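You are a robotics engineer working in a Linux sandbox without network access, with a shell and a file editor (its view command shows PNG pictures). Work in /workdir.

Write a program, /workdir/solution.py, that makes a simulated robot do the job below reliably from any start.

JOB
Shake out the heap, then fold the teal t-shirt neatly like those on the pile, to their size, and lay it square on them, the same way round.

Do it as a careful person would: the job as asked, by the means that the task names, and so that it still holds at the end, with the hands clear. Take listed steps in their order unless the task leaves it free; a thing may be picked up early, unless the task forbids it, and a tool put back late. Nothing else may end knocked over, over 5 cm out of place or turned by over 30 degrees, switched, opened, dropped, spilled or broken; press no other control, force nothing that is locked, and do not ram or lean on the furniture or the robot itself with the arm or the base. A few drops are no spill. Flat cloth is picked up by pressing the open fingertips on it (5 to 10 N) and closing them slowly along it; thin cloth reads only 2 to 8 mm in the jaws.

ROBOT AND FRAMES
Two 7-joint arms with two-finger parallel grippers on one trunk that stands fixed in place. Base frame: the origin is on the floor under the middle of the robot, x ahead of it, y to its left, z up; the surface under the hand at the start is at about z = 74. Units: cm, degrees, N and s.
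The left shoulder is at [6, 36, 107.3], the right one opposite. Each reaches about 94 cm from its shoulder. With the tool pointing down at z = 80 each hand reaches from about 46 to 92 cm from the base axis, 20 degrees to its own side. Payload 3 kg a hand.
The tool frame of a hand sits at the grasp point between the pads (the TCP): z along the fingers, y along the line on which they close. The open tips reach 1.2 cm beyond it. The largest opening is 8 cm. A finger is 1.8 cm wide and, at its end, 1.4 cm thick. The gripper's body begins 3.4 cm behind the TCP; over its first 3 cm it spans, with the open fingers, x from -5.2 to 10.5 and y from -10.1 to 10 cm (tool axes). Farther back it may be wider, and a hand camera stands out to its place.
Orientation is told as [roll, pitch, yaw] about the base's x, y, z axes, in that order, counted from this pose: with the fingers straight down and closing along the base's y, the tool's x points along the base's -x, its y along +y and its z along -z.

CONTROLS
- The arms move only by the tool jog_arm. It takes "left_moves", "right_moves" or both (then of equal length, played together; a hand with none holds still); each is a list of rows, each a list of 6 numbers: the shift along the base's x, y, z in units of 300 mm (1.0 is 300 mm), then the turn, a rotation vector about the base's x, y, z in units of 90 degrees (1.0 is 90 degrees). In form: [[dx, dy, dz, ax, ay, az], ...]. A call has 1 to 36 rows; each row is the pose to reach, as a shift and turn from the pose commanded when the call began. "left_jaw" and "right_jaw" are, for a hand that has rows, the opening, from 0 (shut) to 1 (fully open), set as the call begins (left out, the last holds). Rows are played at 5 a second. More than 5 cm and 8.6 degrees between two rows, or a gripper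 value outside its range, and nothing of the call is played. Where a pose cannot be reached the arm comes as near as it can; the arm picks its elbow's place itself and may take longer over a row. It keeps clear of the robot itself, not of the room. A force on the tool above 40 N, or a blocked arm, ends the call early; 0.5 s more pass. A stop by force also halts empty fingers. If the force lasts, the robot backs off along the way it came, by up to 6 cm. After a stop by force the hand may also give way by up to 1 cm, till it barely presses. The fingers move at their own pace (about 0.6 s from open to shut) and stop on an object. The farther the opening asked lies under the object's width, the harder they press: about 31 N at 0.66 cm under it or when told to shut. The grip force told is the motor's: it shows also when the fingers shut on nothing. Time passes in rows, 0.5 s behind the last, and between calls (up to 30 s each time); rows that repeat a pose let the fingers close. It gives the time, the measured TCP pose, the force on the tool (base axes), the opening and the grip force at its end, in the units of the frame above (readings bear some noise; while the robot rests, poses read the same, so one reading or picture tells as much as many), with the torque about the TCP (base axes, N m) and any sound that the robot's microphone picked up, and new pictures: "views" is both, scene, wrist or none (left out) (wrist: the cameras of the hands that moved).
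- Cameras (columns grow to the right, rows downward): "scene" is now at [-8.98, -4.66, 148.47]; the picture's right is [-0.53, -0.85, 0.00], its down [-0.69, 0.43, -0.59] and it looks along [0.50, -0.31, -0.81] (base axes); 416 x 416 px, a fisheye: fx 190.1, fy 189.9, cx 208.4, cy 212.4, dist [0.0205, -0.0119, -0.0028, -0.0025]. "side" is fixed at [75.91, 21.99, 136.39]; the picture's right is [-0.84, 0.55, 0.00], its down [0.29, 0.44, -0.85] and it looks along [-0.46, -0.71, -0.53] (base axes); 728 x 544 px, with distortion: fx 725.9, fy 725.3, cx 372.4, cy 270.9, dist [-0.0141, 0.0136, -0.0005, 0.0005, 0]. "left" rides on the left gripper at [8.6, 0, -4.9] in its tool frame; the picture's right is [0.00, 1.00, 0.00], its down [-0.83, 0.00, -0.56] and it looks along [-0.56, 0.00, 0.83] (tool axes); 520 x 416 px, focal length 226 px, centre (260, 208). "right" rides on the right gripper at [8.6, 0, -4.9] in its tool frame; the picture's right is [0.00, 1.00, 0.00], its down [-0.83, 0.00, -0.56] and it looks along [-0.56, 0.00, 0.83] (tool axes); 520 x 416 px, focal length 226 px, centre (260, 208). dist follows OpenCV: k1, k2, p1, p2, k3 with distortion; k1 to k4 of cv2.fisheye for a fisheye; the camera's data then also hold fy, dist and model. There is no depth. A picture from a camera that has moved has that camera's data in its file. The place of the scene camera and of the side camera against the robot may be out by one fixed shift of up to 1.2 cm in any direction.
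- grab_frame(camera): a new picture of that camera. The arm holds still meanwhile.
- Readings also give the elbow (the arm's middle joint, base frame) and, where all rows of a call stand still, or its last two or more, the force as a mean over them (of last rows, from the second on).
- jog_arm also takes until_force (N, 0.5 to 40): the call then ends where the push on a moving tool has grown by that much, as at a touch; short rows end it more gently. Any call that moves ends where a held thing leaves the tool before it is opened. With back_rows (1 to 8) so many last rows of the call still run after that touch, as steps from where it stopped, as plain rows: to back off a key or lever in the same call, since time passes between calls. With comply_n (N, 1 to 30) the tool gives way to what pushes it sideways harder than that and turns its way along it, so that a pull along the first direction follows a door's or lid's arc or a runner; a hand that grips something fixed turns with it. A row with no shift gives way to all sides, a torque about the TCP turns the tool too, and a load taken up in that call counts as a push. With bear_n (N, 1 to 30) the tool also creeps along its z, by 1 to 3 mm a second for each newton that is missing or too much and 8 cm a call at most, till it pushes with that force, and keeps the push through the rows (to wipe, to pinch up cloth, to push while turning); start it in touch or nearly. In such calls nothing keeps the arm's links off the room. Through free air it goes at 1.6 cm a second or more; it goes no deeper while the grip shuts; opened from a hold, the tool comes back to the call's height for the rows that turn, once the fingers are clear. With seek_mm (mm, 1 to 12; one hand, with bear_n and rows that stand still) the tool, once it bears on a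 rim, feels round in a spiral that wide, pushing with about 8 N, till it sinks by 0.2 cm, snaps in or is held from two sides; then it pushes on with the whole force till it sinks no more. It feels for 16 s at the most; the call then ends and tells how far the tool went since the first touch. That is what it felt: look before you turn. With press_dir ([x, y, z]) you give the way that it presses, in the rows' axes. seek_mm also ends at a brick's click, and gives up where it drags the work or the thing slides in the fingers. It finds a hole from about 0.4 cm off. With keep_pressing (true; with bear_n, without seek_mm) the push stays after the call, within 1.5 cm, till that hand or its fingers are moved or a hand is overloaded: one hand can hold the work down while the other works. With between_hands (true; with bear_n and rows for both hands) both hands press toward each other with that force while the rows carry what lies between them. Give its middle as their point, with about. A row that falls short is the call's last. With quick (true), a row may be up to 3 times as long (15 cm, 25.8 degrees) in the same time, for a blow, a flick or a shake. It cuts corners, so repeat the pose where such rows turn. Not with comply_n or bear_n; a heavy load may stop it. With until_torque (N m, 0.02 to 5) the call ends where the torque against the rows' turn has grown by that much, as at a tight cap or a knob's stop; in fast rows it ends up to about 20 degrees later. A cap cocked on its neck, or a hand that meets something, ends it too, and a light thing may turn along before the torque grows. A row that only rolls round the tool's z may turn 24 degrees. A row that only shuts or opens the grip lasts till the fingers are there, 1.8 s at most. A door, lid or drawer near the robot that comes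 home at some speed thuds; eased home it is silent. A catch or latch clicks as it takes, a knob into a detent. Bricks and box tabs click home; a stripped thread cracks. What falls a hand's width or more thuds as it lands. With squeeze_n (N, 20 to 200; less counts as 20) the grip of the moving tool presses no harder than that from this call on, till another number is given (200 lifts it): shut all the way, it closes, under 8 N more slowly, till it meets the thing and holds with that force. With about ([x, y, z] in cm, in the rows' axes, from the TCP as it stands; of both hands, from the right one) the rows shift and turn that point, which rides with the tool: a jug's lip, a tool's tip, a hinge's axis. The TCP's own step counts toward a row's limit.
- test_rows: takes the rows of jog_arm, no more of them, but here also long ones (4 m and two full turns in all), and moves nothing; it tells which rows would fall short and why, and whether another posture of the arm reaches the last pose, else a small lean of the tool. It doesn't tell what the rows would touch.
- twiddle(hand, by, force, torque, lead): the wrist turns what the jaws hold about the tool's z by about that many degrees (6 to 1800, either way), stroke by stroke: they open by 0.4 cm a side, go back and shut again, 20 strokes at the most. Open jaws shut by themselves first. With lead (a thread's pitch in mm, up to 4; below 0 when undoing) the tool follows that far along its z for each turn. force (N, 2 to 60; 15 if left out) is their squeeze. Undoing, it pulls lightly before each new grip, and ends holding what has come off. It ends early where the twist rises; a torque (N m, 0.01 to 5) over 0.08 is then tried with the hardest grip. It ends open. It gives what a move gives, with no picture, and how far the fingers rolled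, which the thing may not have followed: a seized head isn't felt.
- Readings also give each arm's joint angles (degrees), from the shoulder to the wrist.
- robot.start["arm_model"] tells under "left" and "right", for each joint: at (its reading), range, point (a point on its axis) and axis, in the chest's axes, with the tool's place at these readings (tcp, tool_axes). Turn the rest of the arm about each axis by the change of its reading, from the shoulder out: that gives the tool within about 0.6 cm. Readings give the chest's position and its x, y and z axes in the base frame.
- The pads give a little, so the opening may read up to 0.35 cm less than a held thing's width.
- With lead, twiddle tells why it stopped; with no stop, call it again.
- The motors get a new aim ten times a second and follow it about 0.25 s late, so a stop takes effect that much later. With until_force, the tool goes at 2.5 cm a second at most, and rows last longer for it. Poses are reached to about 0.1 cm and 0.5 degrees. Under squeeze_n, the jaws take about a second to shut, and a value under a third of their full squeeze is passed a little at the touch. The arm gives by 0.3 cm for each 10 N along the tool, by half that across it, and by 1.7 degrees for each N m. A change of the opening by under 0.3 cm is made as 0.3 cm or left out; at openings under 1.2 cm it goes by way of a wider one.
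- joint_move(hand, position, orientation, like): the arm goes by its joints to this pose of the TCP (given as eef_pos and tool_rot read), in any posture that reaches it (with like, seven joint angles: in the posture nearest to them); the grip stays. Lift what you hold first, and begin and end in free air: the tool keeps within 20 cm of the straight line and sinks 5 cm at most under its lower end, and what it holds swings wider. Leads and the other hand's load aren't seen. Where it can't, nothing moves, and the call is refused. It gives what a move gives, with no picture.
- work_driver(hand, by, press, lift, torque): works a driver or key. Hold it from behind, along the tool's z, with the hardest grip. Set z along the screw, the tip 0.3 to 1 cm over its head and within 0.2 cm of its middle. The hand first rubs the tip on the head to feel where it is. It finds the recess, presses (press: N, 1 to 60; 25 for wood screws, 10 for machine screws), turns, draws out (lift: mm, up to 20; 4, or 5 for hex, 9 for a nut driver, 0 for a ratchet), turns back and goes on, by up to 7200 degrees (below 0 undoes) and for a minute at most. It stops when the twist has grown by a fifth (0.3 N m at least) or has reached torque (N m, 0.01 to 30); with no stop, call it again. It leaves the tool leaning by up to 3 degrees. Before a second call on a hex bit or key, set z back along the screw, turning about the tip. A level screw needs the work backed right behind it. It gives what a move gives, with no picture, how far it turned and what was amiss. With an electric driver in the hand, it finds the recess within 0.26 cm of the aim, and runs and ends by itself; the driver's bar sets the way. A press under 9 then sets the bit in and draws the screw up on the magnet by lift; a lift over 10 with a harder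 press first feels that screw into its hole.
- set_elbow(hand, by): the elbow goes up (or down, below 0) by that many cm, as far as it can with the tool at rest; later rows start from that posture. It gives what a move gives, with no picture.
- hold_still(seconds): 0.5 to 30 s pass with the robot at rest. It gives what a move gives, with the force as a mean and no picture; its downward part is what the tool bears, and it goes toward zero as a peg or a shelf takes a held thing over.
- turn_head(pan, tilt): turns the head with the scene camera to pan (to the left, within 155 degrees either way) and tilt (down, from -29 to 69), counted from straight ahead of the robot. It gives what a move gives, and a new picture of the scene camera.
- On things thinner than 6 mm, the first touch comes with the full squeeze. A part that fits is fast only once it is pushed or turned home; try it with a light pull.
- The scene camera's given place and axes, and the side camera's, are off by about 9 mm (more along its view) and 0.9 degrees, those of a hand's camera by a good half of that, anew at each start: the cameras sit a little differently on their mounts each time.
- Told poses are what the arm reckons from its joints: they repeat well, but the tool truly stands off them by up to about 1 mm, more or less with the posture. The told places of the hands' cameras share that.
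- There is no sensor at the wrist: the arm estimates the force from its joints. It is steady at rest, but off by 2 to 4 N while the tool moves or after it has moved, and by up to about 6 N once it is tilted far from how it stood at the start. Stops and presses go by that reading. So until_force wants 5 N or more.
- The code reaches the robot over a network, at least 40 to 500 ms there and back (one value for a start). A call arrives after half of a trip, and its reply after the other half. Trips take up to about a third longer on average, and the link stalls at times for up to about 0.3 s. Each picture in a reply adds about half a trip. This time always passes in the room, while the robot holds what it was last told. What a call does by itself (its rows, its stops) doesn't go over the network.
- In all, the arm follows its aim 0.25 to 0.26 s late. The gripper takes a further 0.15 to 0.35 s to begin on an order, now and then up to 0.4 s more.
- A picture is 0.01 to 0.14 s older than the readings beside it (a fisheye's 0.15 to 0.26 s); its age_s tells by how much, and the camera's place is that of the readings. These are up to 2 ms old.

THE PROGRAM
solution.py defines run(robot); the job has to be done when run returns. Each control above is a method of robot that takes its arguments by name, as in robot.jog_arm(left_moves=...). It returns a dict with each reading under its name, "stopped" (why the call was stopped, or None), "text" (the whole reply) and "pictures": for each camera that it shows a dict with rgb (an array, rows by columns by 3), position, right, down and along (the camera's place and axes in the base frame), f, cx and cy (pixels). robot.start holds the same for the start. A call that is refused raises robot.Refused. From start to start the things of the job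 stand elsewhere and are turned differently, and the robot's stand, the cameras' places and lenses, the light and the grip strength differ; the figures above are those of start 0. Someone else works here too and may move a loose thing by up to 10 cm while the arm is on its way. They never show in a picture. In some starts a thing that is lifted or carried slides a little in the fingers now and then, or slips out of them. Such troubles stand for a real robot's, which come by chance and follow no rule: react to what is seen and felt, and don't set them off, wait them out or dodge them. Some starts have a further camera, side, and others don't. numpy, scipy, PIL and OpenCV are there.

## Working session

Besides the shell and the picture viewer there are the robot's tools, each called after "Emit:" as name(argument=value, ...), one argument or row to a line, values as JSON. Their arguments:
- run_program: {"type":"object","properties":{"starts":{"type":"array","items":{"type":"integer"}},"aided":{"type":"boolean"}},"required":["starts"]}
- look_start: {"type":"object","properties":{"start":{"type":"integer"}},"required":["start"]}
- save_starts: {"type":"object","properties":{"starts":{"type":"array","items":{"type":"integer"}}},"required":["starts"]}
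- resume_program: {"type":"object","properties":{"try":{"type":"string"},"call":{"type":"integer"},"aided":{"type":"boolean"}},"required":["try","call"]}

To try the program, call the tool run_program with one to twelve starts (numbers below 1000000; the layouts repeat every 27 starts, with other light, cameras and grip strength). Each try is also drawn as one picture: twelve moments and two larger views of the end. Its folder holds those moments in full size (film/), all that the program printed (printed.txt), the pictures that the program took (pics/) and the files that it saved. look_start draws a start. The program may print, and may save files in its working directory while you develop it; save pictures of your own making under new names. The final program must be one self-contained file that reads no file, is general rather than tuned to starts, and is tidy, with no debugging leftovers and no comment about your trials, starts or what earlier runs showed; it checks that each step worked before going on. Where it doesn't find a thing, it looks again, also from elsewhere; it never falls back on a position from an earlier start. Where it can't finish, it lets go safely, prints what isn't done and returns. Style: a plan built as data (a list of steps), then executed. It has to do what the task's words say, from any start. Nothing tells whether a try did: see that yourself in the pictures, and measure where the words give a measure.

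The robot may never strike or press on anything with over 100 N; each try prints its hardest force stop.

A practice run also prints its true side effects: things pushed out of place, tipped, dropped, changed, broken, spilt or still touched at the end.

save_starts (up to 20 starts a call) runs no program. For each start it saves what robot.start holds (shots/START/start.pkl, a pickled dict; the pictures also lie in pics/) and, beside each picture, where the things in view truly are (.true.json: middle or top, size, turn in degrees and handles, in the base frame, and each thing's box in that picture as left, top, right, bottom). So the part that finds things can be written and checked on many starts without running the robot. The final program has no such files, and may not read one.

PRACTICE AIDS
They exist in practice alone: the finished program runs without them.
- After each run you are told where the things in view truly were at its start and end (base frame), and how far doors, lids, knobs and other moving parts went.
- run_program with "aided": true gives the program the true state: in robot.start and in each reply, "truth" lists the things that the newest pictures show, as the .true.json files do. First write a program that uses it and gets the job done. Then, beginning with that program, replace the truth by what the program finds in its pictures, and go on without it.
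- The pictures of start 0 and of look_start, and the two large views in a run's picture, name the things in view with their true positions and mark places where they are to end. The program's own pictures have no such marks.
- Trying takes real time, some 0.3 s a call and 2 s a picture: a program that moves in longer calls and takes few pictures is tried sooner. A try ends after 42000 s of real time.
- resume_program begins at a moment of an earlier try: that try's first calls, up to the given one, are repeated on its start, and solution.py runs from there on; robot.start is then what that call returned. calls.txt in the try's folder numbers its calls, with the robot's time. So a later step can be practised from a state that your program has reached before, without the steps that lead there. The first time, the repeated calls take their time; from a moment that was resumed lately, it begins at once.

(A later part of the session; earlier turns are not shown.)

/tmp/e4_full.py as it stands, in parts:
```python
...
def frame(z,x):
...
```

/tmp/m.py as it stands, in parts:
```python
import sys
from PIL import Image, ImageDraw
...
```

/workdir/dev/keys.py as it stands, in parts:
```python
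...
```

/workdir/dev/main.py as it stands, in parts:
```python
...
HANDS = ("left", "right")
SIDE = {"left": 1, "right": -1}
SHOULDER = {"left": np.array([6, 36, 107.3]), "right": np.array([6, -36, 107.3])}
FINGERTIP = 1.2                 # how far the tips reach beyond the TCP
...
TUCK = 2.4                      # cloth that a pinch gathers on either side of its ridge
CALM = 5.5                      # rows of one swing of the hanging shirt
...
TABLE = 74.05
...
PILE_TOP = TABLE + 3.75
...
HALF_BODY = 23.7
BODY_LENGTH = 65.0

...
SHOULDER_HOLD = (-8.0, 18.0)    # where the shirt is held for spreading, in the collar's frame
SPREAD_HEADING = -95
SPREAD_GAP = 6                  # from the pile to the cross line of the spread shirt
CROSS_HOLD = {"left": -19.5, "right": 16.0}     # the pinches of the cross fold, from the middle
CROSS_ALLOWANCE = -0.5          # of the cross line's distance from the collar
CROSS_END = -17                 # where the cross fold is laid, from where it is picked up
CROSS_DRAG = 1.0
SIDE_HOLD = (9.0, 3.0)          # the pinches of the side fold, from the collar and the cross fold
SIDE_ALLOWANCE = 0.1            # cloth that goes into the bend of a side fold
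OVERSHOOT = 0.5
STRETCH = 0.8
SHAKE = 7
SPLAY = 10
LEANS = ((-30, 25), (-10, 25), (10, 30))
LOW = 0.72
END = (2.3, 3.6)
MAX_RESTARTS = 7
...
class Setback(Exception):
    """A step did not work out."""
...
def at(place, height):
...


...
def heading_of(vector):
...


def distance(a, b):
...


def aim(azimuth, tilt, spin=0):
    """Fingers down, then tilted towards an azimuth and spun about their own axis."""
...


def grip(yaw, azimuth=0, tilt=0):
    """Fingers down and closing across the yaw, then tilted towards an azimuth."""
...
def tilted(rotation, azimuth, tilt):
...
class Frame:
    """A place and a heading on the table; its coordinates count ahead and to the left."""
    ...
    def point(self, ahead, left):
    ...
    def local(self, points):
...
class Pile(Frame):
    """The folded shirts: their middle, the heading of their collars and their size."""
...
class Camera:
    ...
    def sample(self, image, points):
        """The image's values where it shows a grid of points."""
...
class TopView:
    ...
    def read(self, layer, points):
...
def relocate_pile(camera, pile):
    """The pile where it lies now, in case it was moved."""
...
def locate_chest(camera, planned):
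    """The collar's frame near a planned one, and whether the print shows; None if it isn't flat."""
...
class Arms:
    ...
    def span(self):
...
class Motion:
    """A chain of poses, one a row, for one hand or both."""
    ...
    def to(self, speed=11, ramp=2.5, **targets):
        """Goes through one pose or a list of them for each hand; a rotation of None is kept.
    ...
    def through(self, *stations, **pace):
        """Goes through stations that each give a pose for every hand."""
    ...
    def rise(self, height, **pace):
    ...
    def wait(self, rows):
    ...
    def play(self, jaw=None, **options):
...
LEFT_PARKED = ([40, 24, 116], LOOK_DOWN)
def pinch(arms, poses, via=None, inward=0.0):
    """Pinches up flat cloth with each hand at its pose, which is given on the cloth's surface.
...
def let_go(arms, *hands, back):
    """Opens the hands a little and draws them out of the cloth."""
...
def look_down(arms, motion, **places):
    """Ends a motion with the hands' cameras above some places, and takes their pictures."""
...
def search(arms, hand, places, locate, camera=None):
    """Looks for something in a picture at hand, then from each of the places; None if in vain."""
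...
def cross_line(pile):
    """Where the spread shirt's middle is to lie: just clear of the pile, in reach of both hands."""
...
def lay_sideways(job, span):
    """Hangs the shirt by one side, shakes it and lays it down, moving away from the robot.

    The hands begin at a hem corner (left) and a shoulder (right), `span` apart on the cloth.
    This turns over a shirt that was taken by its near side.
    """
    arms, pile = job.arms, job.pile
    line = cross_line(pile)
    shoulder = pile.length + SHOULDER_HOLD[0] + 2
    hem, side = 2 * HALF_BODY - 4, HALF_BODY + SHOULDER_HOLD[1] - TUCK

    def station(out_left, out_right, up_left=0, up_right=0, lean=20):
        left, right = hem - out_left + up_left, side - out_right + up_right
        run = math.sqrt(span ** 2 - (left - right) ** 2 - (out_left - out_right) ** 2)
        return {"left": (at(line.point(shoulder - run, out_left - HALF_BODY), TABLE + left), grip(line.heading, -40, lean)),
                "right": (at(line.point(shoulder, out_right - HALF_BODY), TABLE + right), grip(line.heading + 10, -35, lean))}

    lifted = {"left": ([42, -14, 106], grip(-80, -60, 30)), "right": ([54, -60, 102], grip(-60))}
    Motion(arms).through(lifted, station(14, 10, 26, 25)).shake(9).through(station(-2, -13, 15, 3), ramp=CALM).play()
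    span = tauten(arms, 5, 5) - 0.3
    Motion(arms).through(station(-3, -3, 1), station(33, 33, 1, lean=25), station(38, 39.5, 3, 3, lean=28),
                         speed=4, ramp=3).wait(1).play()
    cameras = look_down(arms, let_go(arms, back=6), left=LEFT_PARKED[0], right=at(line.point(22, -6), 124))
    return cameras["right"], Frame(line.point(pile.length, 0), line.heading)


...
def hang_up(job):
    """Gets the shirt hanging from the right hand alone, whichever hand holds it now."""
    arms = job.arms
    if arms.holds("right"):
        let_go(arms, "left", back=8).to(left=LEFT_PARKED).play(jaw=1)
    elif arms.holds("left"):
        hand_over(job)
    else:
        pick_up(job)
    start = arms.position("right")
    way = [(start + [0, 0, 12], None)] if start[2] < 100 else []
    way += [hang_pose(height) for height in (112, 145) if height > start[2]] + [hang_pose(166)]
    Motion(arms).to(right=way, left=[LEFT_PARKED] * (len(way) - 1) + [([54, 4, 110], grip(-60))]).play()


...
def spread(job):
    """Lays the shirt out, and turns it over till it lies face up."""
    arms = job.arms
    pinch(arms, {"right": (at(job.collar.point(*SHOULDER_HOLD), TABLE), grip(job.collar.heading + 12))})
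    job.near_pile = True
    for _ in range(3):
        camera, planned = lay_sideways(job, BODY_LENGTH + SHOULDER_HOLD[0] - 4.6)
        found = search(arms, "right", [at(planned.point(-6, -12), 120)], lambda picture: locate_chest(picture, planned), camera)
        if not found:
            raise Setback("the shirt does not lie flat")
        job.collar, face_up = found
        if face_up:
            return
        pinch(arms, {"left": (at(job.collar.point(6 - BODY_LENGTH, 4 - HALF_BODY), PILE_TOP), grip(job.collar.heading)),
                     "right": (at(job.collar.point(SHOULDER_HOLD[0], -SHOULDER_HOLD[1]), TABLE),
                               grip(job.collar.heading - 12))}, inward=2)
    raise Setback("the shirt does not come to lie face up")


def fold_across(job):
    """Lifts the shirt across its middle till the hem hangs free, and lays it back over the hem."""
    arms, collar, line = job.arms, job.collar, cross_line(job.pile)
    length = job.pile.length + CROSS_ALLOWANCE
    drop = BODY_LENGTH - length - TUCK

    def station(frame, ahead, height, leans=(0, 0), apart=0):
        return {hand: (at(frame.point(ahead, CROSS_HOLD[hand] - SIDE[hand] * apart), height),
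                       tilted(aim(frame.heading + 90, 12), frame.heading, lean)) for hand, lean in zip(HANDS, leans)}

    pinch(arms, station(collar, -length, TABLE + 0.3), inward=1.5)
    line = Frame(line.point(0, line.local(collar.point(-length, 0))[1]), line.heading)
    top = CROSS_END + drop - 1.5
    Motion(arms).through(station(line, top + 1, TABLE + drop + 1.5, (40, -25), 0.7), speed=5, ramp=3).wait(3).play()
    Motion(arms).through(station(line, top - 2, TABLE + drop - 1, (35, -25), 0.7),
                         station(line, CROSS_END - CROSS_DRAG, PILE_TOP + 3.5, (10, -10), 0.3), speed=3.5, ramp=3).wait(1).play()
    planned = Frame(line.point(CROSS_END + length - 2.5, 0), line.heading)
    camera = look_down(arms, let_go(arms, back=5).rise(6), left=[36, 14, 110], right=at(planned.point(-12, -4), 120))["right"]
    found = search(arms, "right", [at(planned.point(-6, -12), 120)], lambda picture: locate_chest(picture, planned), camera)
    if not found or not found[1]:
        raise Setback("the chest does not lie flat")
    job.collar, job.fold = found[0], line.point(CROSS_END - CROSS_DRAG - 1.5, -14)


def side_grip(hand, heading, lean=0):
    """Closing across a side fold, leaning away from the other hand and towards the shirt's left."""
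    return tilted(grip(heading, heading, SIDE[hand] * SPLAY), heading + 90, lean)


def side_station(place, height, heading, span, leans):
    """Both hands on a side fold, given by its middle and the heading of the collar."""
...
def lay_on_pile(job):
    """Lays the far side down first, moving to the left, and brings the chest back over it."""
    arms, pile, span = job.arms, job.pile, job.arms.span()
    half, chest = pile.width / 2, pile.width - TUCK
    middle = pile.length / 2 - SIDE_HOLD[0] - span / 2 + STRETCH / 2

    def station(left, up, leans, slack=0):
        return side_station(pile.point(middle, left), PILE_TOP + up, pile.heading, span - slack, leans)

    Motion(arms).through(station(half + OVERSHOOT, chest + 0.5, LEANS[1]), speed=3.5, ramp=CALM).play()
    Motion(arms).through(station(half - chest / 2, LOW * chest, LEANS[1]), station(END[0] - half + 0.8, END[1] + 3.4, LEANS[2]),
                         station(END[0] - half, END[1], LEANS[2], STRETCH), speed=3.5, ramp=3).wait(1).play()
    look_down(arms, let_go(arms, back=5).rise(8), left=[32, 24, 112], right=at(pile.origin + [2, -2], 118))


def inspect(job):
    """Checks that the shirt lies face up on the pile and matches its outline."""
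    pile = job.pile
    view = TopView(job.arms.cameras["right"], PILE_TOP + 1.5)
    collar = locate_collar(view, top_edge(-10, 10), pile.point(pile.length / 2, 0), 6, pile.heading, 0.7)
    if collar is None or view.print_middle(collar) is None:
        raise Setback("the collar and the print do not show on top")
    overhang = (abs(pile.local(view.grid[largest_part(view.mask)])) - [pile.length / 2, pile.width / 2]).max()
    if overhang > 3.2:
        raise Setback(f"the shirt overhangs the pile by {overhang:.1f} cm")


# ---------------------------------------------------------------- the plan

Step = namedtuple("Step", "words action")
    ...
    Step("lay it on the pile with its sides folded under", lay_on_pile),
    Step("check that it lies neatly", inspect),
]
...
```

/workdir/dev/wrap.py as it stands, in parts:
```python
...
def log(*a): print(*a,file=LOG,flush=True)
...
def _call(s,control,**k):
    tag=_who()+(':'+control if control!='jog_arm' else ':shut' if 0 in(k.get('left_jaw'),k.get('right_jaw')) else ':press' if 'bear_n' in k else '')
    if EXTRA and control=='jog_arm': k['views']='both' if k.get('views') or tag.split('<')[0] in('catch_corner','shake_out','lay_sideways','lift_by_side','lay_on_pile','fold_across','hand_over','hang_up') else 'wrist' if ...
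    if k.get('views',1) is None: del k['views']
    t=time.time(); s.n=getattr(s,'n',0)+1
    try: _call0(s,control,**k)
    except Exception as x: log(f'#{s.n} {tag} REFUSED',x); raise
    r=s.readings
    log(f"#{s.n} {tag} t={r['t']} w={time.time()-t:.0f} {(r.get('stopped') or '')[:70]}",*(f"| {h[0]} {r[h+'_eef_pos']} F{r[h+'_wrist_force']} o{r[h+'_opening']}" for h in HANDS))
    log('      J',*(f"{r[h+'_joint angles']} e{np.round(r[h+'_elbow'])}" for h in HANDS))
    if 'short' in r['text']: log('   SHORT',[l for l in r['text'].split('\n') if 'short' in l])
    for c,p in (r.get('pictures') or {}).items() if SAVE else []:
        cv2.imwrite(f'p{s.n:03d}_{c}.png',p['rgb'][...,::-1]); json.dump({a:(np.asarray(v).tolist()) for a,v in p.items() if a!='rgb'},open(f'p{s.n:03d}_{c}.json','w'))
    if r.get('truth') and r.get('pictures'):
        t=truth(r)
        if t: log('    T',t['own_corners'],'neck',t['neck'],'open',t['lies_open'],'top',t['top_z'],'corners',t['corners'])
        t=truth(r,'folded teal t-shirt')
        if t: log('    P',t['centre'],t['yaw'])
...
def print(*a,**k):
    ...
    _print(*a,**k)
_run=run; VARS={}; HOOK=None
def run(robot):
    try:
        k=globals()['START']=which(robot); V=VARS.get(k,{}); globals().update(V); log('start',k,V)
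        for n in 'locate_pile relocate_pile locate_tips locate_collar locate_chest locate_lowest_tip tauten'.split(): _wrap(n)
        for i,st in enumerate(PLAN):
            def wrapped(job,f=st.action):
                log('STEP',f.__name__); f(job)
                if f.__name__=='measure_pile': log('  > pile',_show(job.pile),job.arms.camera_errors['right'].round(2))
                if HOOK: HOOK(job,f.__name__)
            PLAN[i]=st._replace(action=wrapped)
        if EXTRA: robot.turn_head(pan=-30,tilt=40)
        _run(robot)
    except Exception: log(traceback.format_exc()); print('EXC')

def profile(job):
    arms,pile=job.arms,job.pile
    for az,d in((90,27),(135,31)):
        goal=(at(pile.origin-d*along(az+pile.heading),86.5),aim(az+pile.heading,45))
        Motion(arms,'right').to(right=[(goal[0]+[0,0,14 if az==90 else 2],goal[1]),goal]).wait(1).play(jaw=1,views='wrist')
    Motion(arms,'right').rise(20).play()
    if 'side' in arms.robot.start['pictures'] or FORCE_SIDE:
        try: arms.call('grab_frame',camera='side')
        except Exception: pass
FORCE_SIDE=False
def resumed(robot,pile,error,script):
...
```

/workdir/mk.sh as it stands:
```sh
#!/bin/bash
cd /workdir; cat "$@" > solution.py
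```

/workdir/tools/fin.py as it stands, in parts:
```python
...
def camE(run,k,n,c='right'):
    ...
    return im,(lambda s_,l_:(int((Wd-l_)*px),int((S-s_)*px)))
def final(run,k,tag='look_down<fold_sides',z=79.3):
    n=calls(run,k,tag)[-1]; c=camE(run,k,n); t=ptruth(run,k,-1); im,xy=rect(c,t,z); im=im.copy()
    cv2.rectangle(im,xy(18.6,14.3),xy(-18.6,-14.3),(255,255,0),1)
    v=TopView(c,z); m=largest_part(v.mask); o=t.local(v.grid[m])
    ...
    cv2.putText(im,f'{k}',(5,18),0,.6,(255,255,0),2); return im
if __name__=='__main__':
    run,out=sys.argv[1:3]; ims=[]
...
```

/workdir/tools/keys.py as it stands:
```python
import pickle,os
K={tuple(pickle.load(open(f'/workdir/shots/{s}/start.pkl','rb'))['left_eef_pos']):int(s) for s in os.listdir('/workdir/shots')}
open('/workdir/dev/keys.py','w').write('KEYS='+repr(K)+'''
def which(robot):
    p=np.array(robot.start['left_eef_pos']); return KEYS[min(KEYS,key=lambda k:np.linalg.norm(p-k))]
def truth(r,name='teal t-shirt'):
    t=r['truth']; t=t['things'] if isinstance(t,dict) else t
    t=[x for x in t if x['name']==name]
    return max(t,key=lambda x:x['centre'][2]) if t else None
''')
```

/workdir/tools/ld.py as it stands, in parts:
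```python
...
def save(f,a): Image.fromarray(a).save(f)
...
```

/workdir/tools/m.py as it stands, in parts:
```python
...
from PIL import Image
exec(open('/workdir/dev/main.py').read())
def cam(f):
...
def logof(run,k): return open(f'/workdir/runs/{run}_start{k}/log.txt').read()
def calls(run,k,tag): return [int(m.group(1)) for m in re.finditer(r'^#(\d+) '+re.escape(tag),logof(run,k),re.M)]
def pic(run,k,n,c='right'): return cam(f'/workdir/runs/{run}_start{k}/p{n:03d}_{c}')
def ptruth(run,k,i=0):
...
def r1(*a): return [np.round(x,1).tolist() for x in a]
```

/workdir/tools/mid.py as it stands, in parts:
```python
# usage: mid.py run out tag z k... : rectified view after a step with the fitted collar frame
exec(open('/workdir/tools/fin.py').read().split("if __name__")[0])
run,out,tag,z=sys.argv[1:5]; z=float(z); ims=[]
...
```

```bash
cd /workdir; cat > tools/prof.py <<'E'
# usage: prof.py out run:k ... : final top view + side profile (rectified onto the vertical plane along the right edge)
exec(open('/workdir/tools/fin.py').read().split("if __name__")[0])
def side(run,k,n,l=-11,px=11):
    c=camE(run,k,n); t=ptruth(run,k,-1)
    z,s=np.meshgrid(np.arange(87,73,-1/px),np.arange(-22,22,1/px),indexing='ij')
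    P=np.dstack([t.origin+s[...,None]*t.ahead+l*t.left,z]); im=c.sample(c.rgb,P)
    im=(255*(im/max(np.percentile(im,97),1)).clip(0,1)**.6).astype(np.uint8)
    for h in (77.8,79.8,81.8,83.8): im[int((87-h)*px),::6]=(255,255,0)
    return im
if __name__=='__main__':
    ims=[]
    for a in sys.argv[2:]:
        run,k=a.split(':'); k=int(k)
        try:
            L=logof(run,k); tops=[n for n in calls(run,k,'look_down') if re.search(rf'#{n} look_down<(lay_on|script|smooth|pat|insp)',L)]
            for n in tops:
                later=[m for m in calls(run,k,'profile') if m>n]
                if later and [x for x in tops if n<x<later[0]]: later=[]
                top=final(run,k,n=n); ims.append(np.vstack([top,side(run,k,later[0]) if later else np.zeros((154,top.shape[1],3),np.uint8)]))
        except Exception as x: print(a,'x',repr(x))
    while len(ims)%4 and len(ims)>4: ims.append(ims[0]*0)
    Image.fromarray(np.vstack([np.hstack(ims[i:i+4]) for i in range(0,len(ims),4)])).save(sys.argv[1])
E
sed -i "s/def final(run,k,tag='look_down<fold_sides',z=79.3):/def final(run,k,tag='look_down<lay_on_pile',z=80,n=None):/; s/n=calls(run,k,tag)\[-1\]; c=camE/n=n or calls(run,k,tag)[-1]; c=camE/" tools/fin.py
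python tools/prof.py /tmp/a.png 028:0; python - <<'E'
from PIL import Image
a=Image.open('/tmp/a.png'); M=Image.new('RGB',(a.width+1400,max(a.height,560))); M.paste(a,(0,0))
for i,n in enumerate((5,6)): M.paste(Image.open(f'/workdir/runs/028_start0/p00{n}_right.png').rotate(180).resize((700,560),Image.LANCZOS),(a.width+700*i,0))
M.save('/tmp/m50.png')
E
```

```text
0 s -17.0..17.8 l -15.1..13.6 edges -13.0/13.3 -13.9/13.4 -14.0/13.0 -14.4/12.7 -14.9/12.6 | neck [16.7, -0.8] own [[12.6, 1.2], [12.7, -6.7], [7.8, 5.2], [3.7, -5.6]] top 83.3 corners [[-15.9, 12.5], [-15.3, -11.1], [15.9, -15.1], [16.0, 13.2]]
```

View /tmp/m50.png

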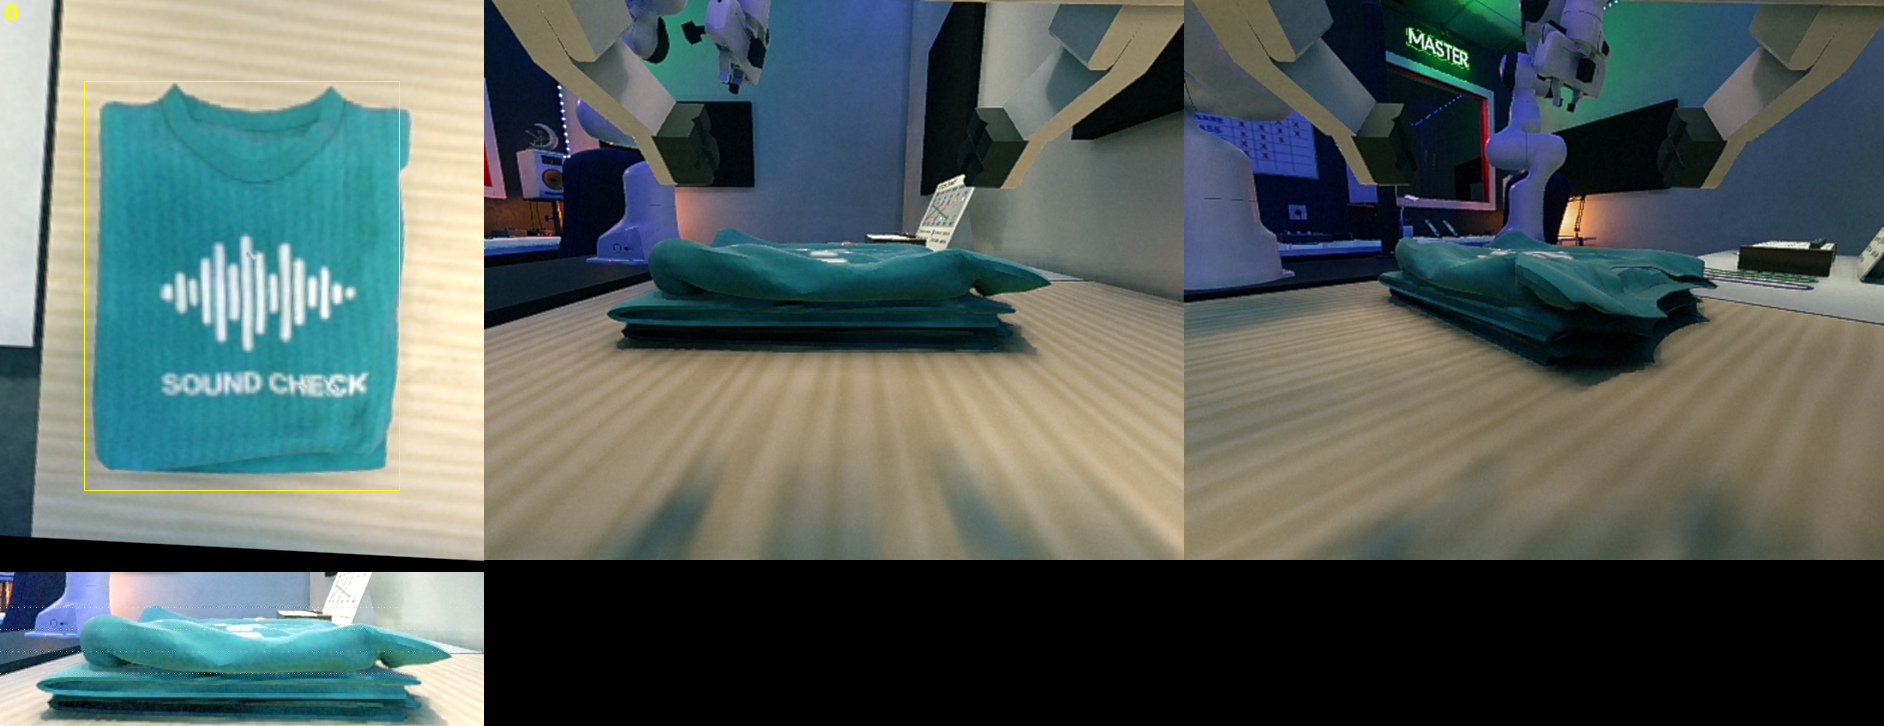

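```bash
cd /workdir; python - <<'E'
w=open('/workdir/dev/wrap.py').read()
a=w.index('def profile(job):'); b=w.index('FORCE_SIDE=False')
w=w[:a]+'''def profile(job):
    arms,pile=job.arms,job.pile
    goal=(at(pile.point(0,-27),86.5),aim(90+pile.heading,45))
    Motion(arms,'right').to(right=[(goal[0]+[0,0,14],goal[1]),goal]).wait(1).play(jaw=1,views='wrist')
    Motion(arms,'right').rise(20).play()
'''+w[b:]
open('/workdir/dev/wrap.py','w').write(w)
E
cat > dev/r1.py <<'E'
LEANS=((-30,25),(-10,25),(40,45)); END=(2.6,3.0); OVERSHOOT=2
def reposition(job):
    arms,pile=job.arms,job.pile; span=arms.span()
    above = pile.point(pile.length / 2 - SIDE_HOLD[0] - span / 2, pile.width / 2 + OVERSHOOT - 25)
    Motion(arms).through(side_station(above,129,pile.heading,span,LEANS[0]),speed=3,ramp=CALM).play()
def script(job):
    arms,pile=job.arms,job.pile
    reposition(job); lay_on_pile(job); profile(job)
    m=Motion(arms,'right'); g=grip(pile.heading+90)
    m.to(right=(at(pile.point(0,-15),105),g))
    for s,l in ((8,-11.5),(-12,-11),(-12,11.5)):
        p=pile.point(s,l)
        m.to(right=(at(p,PILE_TOP+8),g)).to(right=(at(p,PILE_TOP+1.2+1.4),g),speed=2,ramp=1).wait(2).rise(6,speed=4,ramp=1)
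        m.play(jaw=0.35,views='wrist'); m=Motion(arms,'right')
    look_down(arms,m,right=at(pile.origin+[2,-2],118)); profile(job)
def run(robot): resumed(robot,Pile([53.79,-6.46],2.6,27.53,35.62),[0.41,-0.77,-0.27],script)
E
./mk.sh dev/main.py dev/keys.py dev/wrap.py dev/r1.py
```

```text
(no output)
```

Emit:
resume_program(
  try="027_start0",
  call=35,
  aided=true,
)

```text
start 0: the program ran to its end; ended at 157 s after 12 calls; force stops 0; side effects: none; picture: runs/029_start0/film.png
truly, at the start (base frame, cm): teal t-shirt middle [58.0, -39.7, 78.4], its own corners (two of the hem, then the upper outer ends) [[48.6, -40.5, 74.4], [59.1, -37.9, 74.2], [50.0, -52.3, 75.2], [51.1, -33.8, 74.1]], the middle of its top edge [68.9, -42.9, 74.5], 12% lying open; folded teal t-shirt middle [53.8, -6.5, 76.9], turned -87.0 degrees; folded teal t-shirt middle [55.4, -5.8, 74.9], turned -90.0 degrees
truly, at the end (base frame, cm): teal t-shirt middle [53.7, -5.9, 79.1], its own corners (two of the hem, then the upper outer ends) [[66.3, -3.1, 78.1], [66.8, -11.5, 79.9], [61.2, -0.3, 78.9], [57.7, -10.4, 78.0]], the middle of its top edge [70.4, -5.7, 78.1], 27% lying open; folded teal t-shirt middle [53.8, -6.6, 76.9], turned -87.0 degrees; folded teal t-shirt middle [55.4, -5.8, 74.9], turned -89.0 degrees
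```

```bash
cd /workdir; cut -c1-230 runs/029_start0/log.txt | grep -v '^ *[JP]'; python tools/prof.py /tmp/m51.png 028:0 029:0
```

```text
  > pile Pile([53.79 -6.46],2.6,27.53,35.62) [ 0.41 -0.77 -0.27]
#1 reposition<script t=120.1 w=59  | l [42.19, -16.28, 128.99] F[-0.2, 1.0, -2.4] o0.71 | r [63.0, -15.28, 129.02] F[0.2, 0.4, -0.8] o0.85
#2 lay_on_pile<script t=124.0 w=112  | l [41.48, 8.8, 103.44] F[1.0, -0.2, -0.6] o0.71 | r [62.27, 9.67, 103.39] F[-0.7, 3.4, -1.5] o0.85
    T [[66.3, -3.1, 78.2], [64.8, 11.2, 95.6], [61.3, 8.0, 84.0], [57.7, -10.4, 78.1]] neck [70.3, 11.6, 92.3] open 0.17 top 105.2 corners [[36.7, 11.3, 83.9], [38.2, 0.7, 79.1], [66.3, -3.1, 78.2], [71.8, 14.6, 99.3]]
#3 lay_on_pile<script t=128.7 w=163  | l [43.04, -18.12, 80.8] F[0.3, 1.3, 2.7] o0.71 | r [63.14, -17.23, 80.83] F[-0.3, 0.8, 1.5] o0.82
    T [[66.3, -3.1, 78.1], [66.6, -11.5, 79.9], [61.2, -0.3, 78.9], [57.7, -10.4, 78.0]] neck [70.4, -5.7, 78.1] open 0.26 top 83.7 corners [[37.7, 6.1, 81.7], [39.4, -18.0, 80.7], [70.1, -19.5, 80.1], [69.3, 8.3, 80.2]]
#4 look_down<lay_on_pile t=134.0 w=88  | l [31.97, 24.0, 111.97] F[0.9, -0.1, -0.6] o3.6 | r [55.73, -8.4, 118.0] F[-0.3, 0.2, 0.4] o3.64
    T [[66.3, -3.1, 78.1], [66.8, -11.5, 79.9], [61.2, -0.3, 78.9], [57.7, -10.4, 78.0]] neck [70.4, -5.7, 78.1] open 0.27 top 83.5 corners [[37.7, 6.2, 81.6], [39.8, -18.4, 80.2], [70.4, -20.0, 79.0], [69.2, 8.4, 80.0]]
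#5 profile<script t=137.3 w=9  | l [31.99, 23.98, 111.97] F[0.8, 0.3, -0.3] o3.6 | r [55.06, -33.46, 86.45] F[0.9, 0.0, 0.3] o7.99
    T [[66.3, -3.1, 78.1], [66.8, -11.5, 79.9], [61.2, -0.3, 78.9], [57.7, -10.4, 78.0]] neck [70.4, -5.7, 78.1] open 0.27 top 83.5 corners [[37.7, 6.2, 81.6], [39.8, -18.4, 80.2], [70.4, -20.0, 79.0], [69.2, 8.4, 80.0]]
#6 profile<script t=139.0 w=2  | l [31.99, 23.97, 111.96] F[0.6, 0.4, -0.4] o3.6 | r [55.1, -33.45, 106.5] F[1.2, 0.8, -1.5] o7.99
#7 script<resumed t=142.9 w=36  | l [32.01, 23.97, 111.96] F[0.6, 0.1, -0.1] o3.6 | r [62.25, -17.58, 86.36] F[2.2, 0.4, -2.3] o2.75
    T [[66.3, -3.1, 78.1], [66.7, -11.5, 79.9], [61.2, -0.3, 78.9], [57.7, -10.4, 78.0]] neck [70.4, -5.7, 78.1] open 0.27 top 83.5 corners [[37.7, 6.2, 81.6], [39.8, -18.4, 80.2], [70.9, -20.1, 78.8], [69.2, 8.4, 80.0]]
#8 script<resumed t=146.2 w=39  | l [31.99, 24.0, 111.97] F[0.9, 1.4, 0.3] o3.6 | r [42.31, -18.0, 86.45] F[0.0, 0.6, -1.3] o2.75
    T [[66.3, -3.1, 78.1], [66.8, -11.5, 79.9], [61.2, -0.3, 78.9], [57.7, -10.4, 78.0]] neck [70.4, -5.7, 78.1] open 0.27 top 83.5 corners [[37.7, 6.2, 81.6], [39.3, -19.1, 79.0], [70.9, -20.1, 78.7], [69.2, 8.4, 80.0]]
#9 script<resumed t=149.6 w=47  | l [32.02, 23.98, 111.96] F[0.7, 0.4, 0.4] o3.6 | r [41.28, 4.46, 86.34] F[-0.2, 0.2, -1.6] o2.75
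    T [[66.3, -3.1, 78.1], [66.8, -11.5, 79.9], [61.2, -0.3, 78.9], [57.7, -10.4, 78.0]] neck [70.4, -5.7, 78.1] open 0.27 top 81.6 corners [[37.6, 6.6, 80.3], [39.3, -19.1, 78.9], [70.9, -20.1, 78.7], [69.2, 8.4, 80.0]]
#10 look_down<script t=152.1 w=10  | l [32.03, 23.97, 111.97] F[0.2, 1.5, 0.4] o3.6 | r [55.78, -8.47, 118.07] F[-1.1, 0.9, -0.4] o3.57
    T [[66.3, -3.1, 78.1], [66.8, -11.5, 79.9], [61.2, -0.3, 78.9], [57.7, -10.4, 78.0]] neck [70.4, -5.7, 78.1] open 0.27 top 81.6 corners [[37.6, 6.6, 80.3], [39.3, -19.1, 78.9], [70.9, -20.1, 78.7], [69.2, 8.4, 80.0]]
#11 profile<script t=155.2 w=5  | l [32.03, 23.98, 111.97] F[0.1, 0.6, 1.2] o3.6 | r [54.98, -33.37, 86.4] F[0.5, 0.4, -1.5] o7.99
    T [[66.3, -3.1, 78.1], [66.8, -11.5, 79.9], [61.2, -0.3, 78.9], [57.7, -10.4, 78.0]] neck [70.4, -5.7, 78.1] open 0.27 top 81.6 corners [[37.6, 6.6, 80.3], [39.3, -19.1, 78.9], [70.9, -20.1, 78.7], [69.2, 8.4, 80.0]]
#12 profile<script t=157.1 w=2  | l [32.02, 23.98, 111.97] F[0.1, 0.6, 0.5] o3.6 | r [54.98, -33.41, 106.47] F[1.2, 1.3, -1.4] o7.99
0 s -17.0..17.8 l -15.1..13.6 edges -13.0/13.3 -13.9/13.4 -14.0/13.0 -14.4/12.7 -14.9/12.6 | neck [16.7, -0.8] own [[12.6, 1.2], [12.7, -6.7], [7.8, 5.2], [3.7, -5.6]] top 83.3 corners [[-15.9, 12.5], [-15.3, -11.1], [15.9, -15.1], [16.0, 13.2]]
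0 s -17.0..17.9 l -14.2..14.9 edges -12.9/14.4 -13.0/14.8 -13.4/14.4 -13.5/14.0 -14.1/13.7 | neck [16.6, 0.0] own [[12.7, 2.8], [12.7, -5.6], [7.7, 5.9], [3.7, -4.0]] top 83.5 corners [[-15.4, 13.6], [-14.6, -11.1], [15.9, -14.3], [16.2, 14.2]]
0 s -17.0..17.9 l -14.4..14.9 edges -12.9/14.4 -13.0/14.8 -13.4/14.4 -13.8/14.0 -14.3/13.7 | neck [16.6, 0.0] own [[12.7, 2.8], [12.7, -5.6], [7.7, 5.9], [3.7, -4.0]] top 81.6 corners [[-15.5, 14.0], [-15.1, -11.7], [16.4, -14.4], [16.2, 14.2]]
```

View /tmp/m51.png

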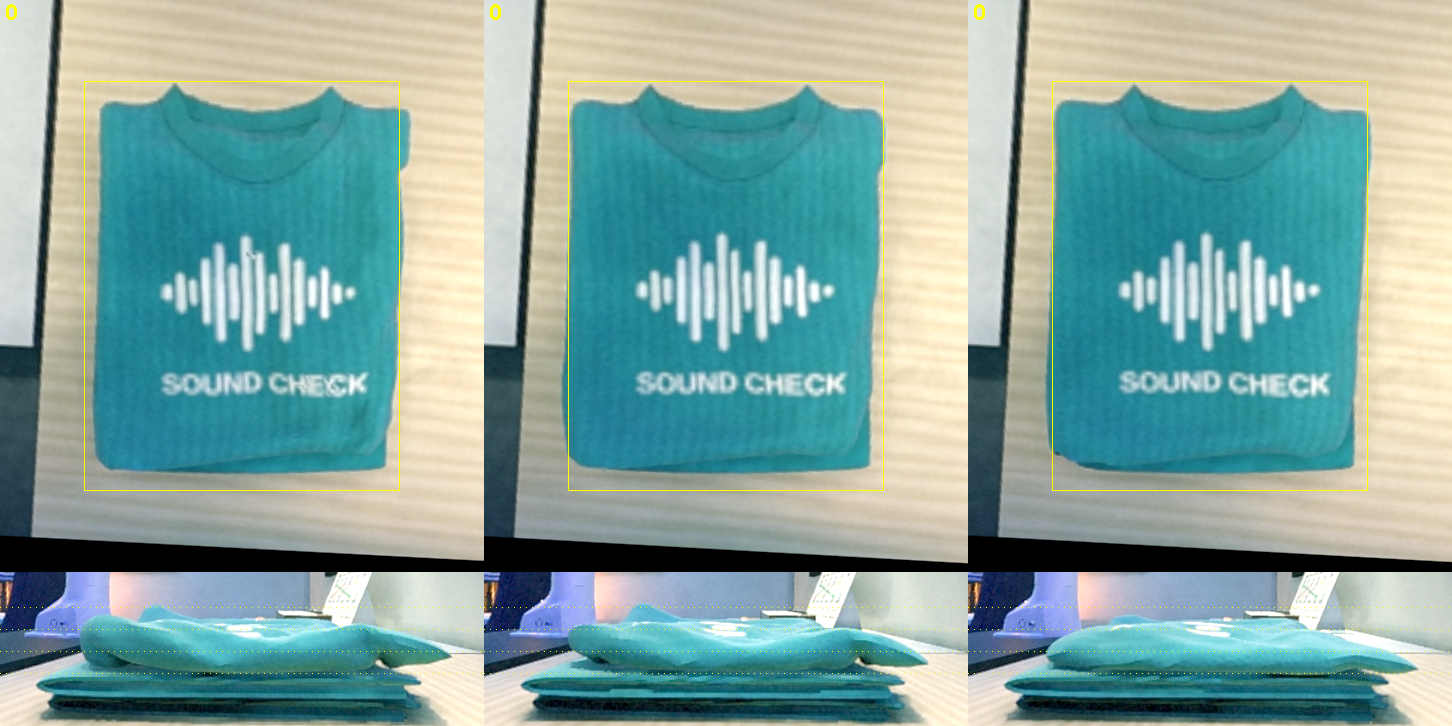

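```bash
cd /workdir; grep -h 'pinch<fold_sides:shut' runs/027_start*/log.txt | sed 's/F\[[^]]*\]//g' | cut -c1-140; python - <<'E'
exec(open('/workdir/tools/m.py').read())
for k in [0,2,17,9,1,4,7,10,13,14,18,21]:
    t=ptruth('027',k); n=calls('027',k,'hang_up')[-1]; c=pic('027',k,n,'left')
    P=Pile(t.origin,t.heading,27.7,35.7); out=[]
    for d in ([0,0],[6,-5],[-3,7]):
        Q=Pile(t.origin+d,t.heading,27.7,35.7); t0=time.time(); r=relocate_pile(c,Q); out+=['same' if r is Q else r1(t.local(r.origin),r.heading-t.heading)]
    print(k,out,round(time.time()-t0,1))
E
```

```text
#33 pinch<fold_sides:shut t=111.6 w=465  | l [46.09, -11.66, 79.68]  o0.88 | r [43.1, -31.15, 76.06]  o1.02
#33 pinch<fold_sides:shut t=114.0 w=388  | l [45.79, -16.1, 79.75]  o0.72 | r [43.23, -35.94, 75.99]  o0.95
#33 pinch<fold_sides:shut t=114.3 w=262  | l [46.98, -13.73, 79.66]  o0.84 | r [44.55, -32.52, 76.02]  o0.88
#33 pinch<fold_sides:shut t=110.1 w=311  | l [46.02, -12.47, 79.71]  o0.72 | r [43.66, -31.76, 76.05]  o0.97
#33 pinch<fold_sides:shut t=104.8 w=496  | l [45.86, -14.01, 79.7]  o0.81 | r [42.56, -33.52, 76.0]  o0.9
#33 pinch<fold_sides:shut t=112.3 w=209  | l [47.62, -13.95, 79.73]  o0.61 | r [44.67, -32.47, 76.03]  o0.86
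#33 pinch<fold_sides:shut t=127.5 w=340  | l [46.16, -10.27, 79.75]  o0.76 | r [42.43, -32.4, 75.8]  o0.85
#33 pinch<fold_sides:shut t=106.6 w=242  | l [46.83, -17.53, 79.73]  o0.81 | r [44.25, -35.86, 76.03]  o0.94
#33 pinch<fold_sides:shut t=111.9 w=215  | l [46.36, -14.48, 79.66]  o0.85 | r [44.22, -28.99, 75.86]  o0.7
#33 pinch<fold_sides:shut t=109.8 w=437  | l [46.05, -15.49, 79.62]  o0.72 | r [43.48, -35.57, 75.99]  o0.9
#33 pinch<fold_sides:shut t=113.7 w=373  | l [46.07, -18.18, 79.7]  o0.84 | r [42.99, -36.17, 75.85]  o0.8
0 ['same', [[-0.5, 0.8], 1.2], [[-0.5, 0.8], 1.2]] 0.2
2 ['same', [[0.3, 0.9], -0.4], [[0.3, 0.9], -0.4]] 0.3
17 ['same', [[-0.1, 0.9], -0.9], [[-0.1, 0.9], -0.9]] 0.4
9 ['same', [[-0.1, 1.2], -0.8], [[-0.1, 1.2], -0.8]] 0.5
1 ['same', [[-0.3, 0.5], -0.0], [[-0.3, 0.5], -0.0]] 0.5
4 ['same', [[0.1, 0.2], 0.8], [[0.1, 0.2], 0.8]] 0.4
7 ['same', [[-0.5, 0.6], 0.8], [[-0.5, 0.6], 0.8]] 0.4
10 ['same', [[0.4, 0.2], -1.9], [[0.4, 0.2], -1.9]] 0.4
13 ['same', [[0.2, 0.0], -0.3], [[0.2, 0.0], -0.3]] 0.3
14 ['same', [[-1.0, 0.7], -1.0], [[-1.0, 0.7], -1.0]] 0.4
18 ['same', [[-0.1, 0.7], -0.2], [[-0.1, 0.7], -0.2]] 0.4
21 ['same', [[-0.7, 0.9], -0.0], [[-0.7, 0.9], -0.0]] 0.4
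```

```bash
cd /workdir; python - <<'E'
s=open('/workdir/dev/main.py').read()
def rep(a,b,c=1):
    global s
    assert s.count(a)>=1,a
    s=s.replace(a,b)
rep("BODY_LENGTH = 65.0","BODY_LENGTH = 66.8")
rep("lay_sideways(job, BODY_LENGTH + SHOULDER_HOLD[0] - 4.6)","lay_sideways(job, BODY_LENGTH + SHOULDER_HOLD[0] - 6.4)")
rep("job.collar.point(6 - BODY_LENGTH, 4 - HALF_BODY)","job.collar.point(7.8 - BODY_LENGTH, 4 - HALF_BODY)")
rep("SPREAD_GAP = 6 ","SPREAD_GAP = 7.3 ")
rep("CROSS_ALLOWANCE = -0.5 ","CROSS_ALLOWANCE = 1.8 ")
rep("shoulder = pile.length + SHOULDER_HOLD[0] + 2","shoulder = pile.length + CROSS_ALLOWANCE + SHOULDER_HOLD[0] - 1")
rep("Frame(line.point(pile.length, 0), line.heading)","Frame(line.point(pile.length + CROSS_ALLOWANCE, 0), line.heading)")
rep("SIDE_HOLD = (9.0, 3.0) ","SIDE_HOLD = (11.0, 2.5) ")
rep("SIDE_ALLOWANCE = 0.1","SIDE_ALLOWANCE = 0.3")
rep("OVERSHOOT = 0.5","OVERSHOOT = 0.7")
rep("END = (2.3, 3.6)","END = (2.2, 3.2)\nAPEX = 3.0\nPAT_YAW = 0\nPAT_HEIGHT = 1.5\nSIDE_SHIFT = 0")
rep("(10, 30))","(20, 40))")
rep("CROSS_END = -17 ","CROSS_END = -18 ")
rep('''    Motion(arms).to(right=way, left=[LEFT_PARKED] * (len(way) - 1) + [([54, 4, 110], grip(-60))]).play()
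''','''    aside = [LEFT_PARKED] * (len(way) - 1) + [([54, 4, 110], grip(-60))]
    Motion(arms).to(right=way, left=aside).wait(1).play(views="wrist")
    job.pile = relocate_pile(arms.cameras["left"], job.pile)
''')
a=s.index('def fold_across(job):'); b=s.index('def side_grip(')
s=s[:a]+'''def fold_across(job):
    """Lifts the shirt across its middle till the hem hangs free, and lays it back over the hem."""
    arms, collar, line = job.arms, job.collar, cross_line(job.pile)
    length = job.pile.length + CROSS_ALLOWANCE
    drop = BODY_LENGTH - length - TUCK

    def station(frame, ahead, height, leans=(0, 0), apart=0):
        return {hand: (at(frame.point(ahead, CROSS_HOLD[hand] - SIDE[hand] * apart), height),
                       tilted(aim(frame.heading + 90, 12), frame.heading, lean)) for hand, lean in zip(HANDS, leans)}

    holds = station(collar, -length, TABLE + 0.3)
    place = holds["left"][0]
    strain = np.clip(distance(place[:2], SHOULDER["left"][:2]) - 76, 0, 7)
    holds["left"] = place, aim(collar.heading + 90 - 4 * strain, 12 + 1.6 * strain)
    pinch(arms, holds, inward=1.5)
    line = Frame(line.point(0, line.local(collar.point(-length, 0))[1]), line.heading)
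    top = CROSS_END + drop
    Motion(arms).through(station(line, top + 1, TABLE + drop + APEX, (40, -25), 0.7), speed=5, ramp=3).wait(3).play()
    Motion(arms).through(station(line, top - 2, TABLE + drop - 1, (35, -25), 0.7),
                         station(line, CROSS_END - CROSS_DRAG, PILE_TOP + 3.5, (10, -10), 0.3), speed=3.5, ramp=3).wait(1).play()
    fold = line.point(CROSS_END - CROSS_DRAG - 1.5, 0)
    planned = Frame(fold + (length - 2.5) * line.ahead, line.heading)
    camera = look_down(arms, let_go(arms, back=5).rise(6), left=[36, 14, 110], right=at(planned.point(-12, 3), 120))["right"]
    found = search(arms, "right", [at(planned.point(-6, -12), 120)], lambda picture: locate_chest(picture, planned), camera)
    if not found or not found[1] or distance(found[0].origin, planned.origin) > 6:
        raise Setback("the chest does not lie flat")
    job.collar, job.fold = Frame(found[0].origin, heading_of(found[0].origin - fold)), fold


'''+s[b:]
rep("middle = pile.length / 2 - SIDE_HOLD[0] - span / 2 + STRETCH / 2","middle = pile.length / 2 - SIDE_HOLD[0] - span / 2 + STRETCH / 2 + SIDE_SHIFT")
rep('''    look_down(arms, let_go(arms, back=5).rise(8), left=[32, 24, 112], right=at(pile.origin + [2, -2], 118))

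''','''    look_down(arms, let_go(arms, back=5).rise(8), left=[32, 24, 112], right=at(pile.origin + [2, -2], 118))


def smooth(job):
    """Pats the folded edges flat, from one shoulder round to the other."""
    arms, pile = job.arms, job.pile
    side = [(ahead, pile.width / 2 - 3.4) for ahead in np.linspace(pile.length / 2 - 8, 3.5 - pile.length / 2, 4)]
    spots = [(ahead, -left) for ahead, left in side] + [(side[-1][0], 0)] + side[::-1]
    pats = Motion(arms, "right").to(right=(at(pile.point(*spots[0]), PILE_TOP + 12), grip(pile.heading + PAT_YAW)))
    for spot in spots:
        pats.to(speed=4.5, ramp=1, right=(at(pile.point(*spot), PILE_TOP + 7), None))
        pats.rise(PAT_HEIGHT + FINGERTIP - 7, speed=2.2, ramp=1.5).wait(1).play(jaw=0.36)
        pats = Motion(arms, "right").rise(7 - PAT_HEIGHT - FINGERTIP, speed=4.5, ramp=1)
    look_down(arms, pats, right=at(pile.origin + [2, -2], 118))

''')
rep('''    Step("check that''','''    Step("pat it smooth", smooth),
    Step("check that''')
open('/workdir/dev/main.py','w').write(s)
w=open('/workdir/dev/wrap.py').read()
w=w.replace("        _run(robot)\n","        _run(robot)\n        if PROFILE and JOB: profile(JOB[0]); log('TRUTH',truth(JOB[0].arms.last_truth))\n").replace("log('STEP',f.__name__); f(job)","log('STEP',f.__name__); JOB[:]=[job]; f(job)").replace("_run=run;","JOB=[]; PROFILE=False; _run=run;")
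w=w.replace("        t=truth(r)\n","        t=truth(r); s.last_truth=r\n")
open('/workdir/dev/wrap.py','w').write(w)
E
cat tools/fake2.py | head -50
cat > dev/v3.py <<'E'
MAX_RESTARTS=0; PROFILE=True
VARS={7:{},19:{},0:dict(SIDE_HOLD=(9,2.5)),17:dict(SIDE_HOLD=(9,2.5),PAT_YAW=90),9:dict(SIDE_HOLD=(12.5,2.5)),1:dict(SIDE_HOLD=(11,1.5),PAT_YAW=90),4:dict(APEX=5),3:dict(APEX=5,SPLAY=4),
13:dict(LEANS=((-15,15),(0,20),(25,35))),15:dict(SPLAY=4,PAT_HEIGHT=1.1),18:dict(SIDE_HOLD=(7,2)),23:dict(SHAKE=0,PAT_HEIGHT=1.1)}
E
./mk.sh dev/main.py dev/keys.py dev/wrap.py dev/v3.py; python tools/fake2.py 7 | tail -5
```

```text
import sys,os,pickle; os.makedirs('/tmp/dry',exist_ok=True); os.chdir('/tmp/dry')
k=int(sys.argv[1]); exec(open('/workdir/solution.py').read()); SAVE=False
class Fake:
    class Refused(Exception): pass
    def __init__(s,k): s.start=pickle.load(open(f'/workdir/shots/{k}/start.pkl','rb')); s.st=dict(s.start); s.st['text']=''; s.st['stopped']=None
    def pic(s,n,c):
        from PIL import Image
        f=f'/workdir/runs/023_start{k}/p{n:03d}_{c}'; p=json.load(open(f+'.json')); p['rgb']=np.array(Image.open(f+'.png')); return p
    def rep(s,views=None):
        r=dict(s.st); r['pictures']={'left':s.pic(1,'left'),'right':s.pic(3 if r['right_eef_pos'][1]>-30 else 1,'right')} if views else {}; return r
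    def turn_head(s,**k): return s.rep()
    def joint_move(s,hand,position,orientation,like): s.st[hand+'_eef_pos']=position; s.st[hand+'_tool_rot']=orientation; return s.rep()
    def set_elbow(s,**k): s.st['right_elbow']=[6,-36,140]; return s.rep()
    def jog_arm(s,views=None,quick=False,**k):
        ns={len(k[h+'_moves']) for h in HANDS if h+'_moves' in k}; assert len(ns)==1 and 1<=min(ns)<=36,ns
        for h in HANDS:
            if h+'_moves' in k:
                p0=np.array(s.st[h+'_eef_pos']); Rs=Rotation.from_euler('xyz',s.st[h+'_tool_rot'],degrees=True).as_matrix()@TOOL_DOWN; pp,RR=p0,Rs
                for m in k[h+'_moves']:
                    p=p0+30*np.array(m[:3]); R=Rotation.from_rotvec(np.array(m[3:])*np.pi/2).as_matrix()@Rs
                    assert distance(p,pp)<=(15 if quick else 5) and np.linalg.norm(turn_between(RR,R))<(25.8 if quick else 8.6),(h,p,pp,turn_between(RR,R)); pp,RR=p,R
                s.st[h+'_eef_pos']=p.round(2).tolist(); s.st[h+'_tool_rot']=Rotation.from_matrix(R@TOOL_DOWN).as_euler('xyz',degrees=True).tolist()
        s.st['t']=round(s.st['t']+.2*min(ns)+.8,1); return s.rep(views)
run(Fake(k))
Trying to hang the shirt from the right hand: the fingers did not get hold of the cloth.
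Not done: hang the shirt from the right hand; catch its lowest corner; shake it out; spread it face up; fold its hem under; lift it by one side; lay it on the pile with its sides folded under; pat it smooth; check that it lies neatly.
EXC
```

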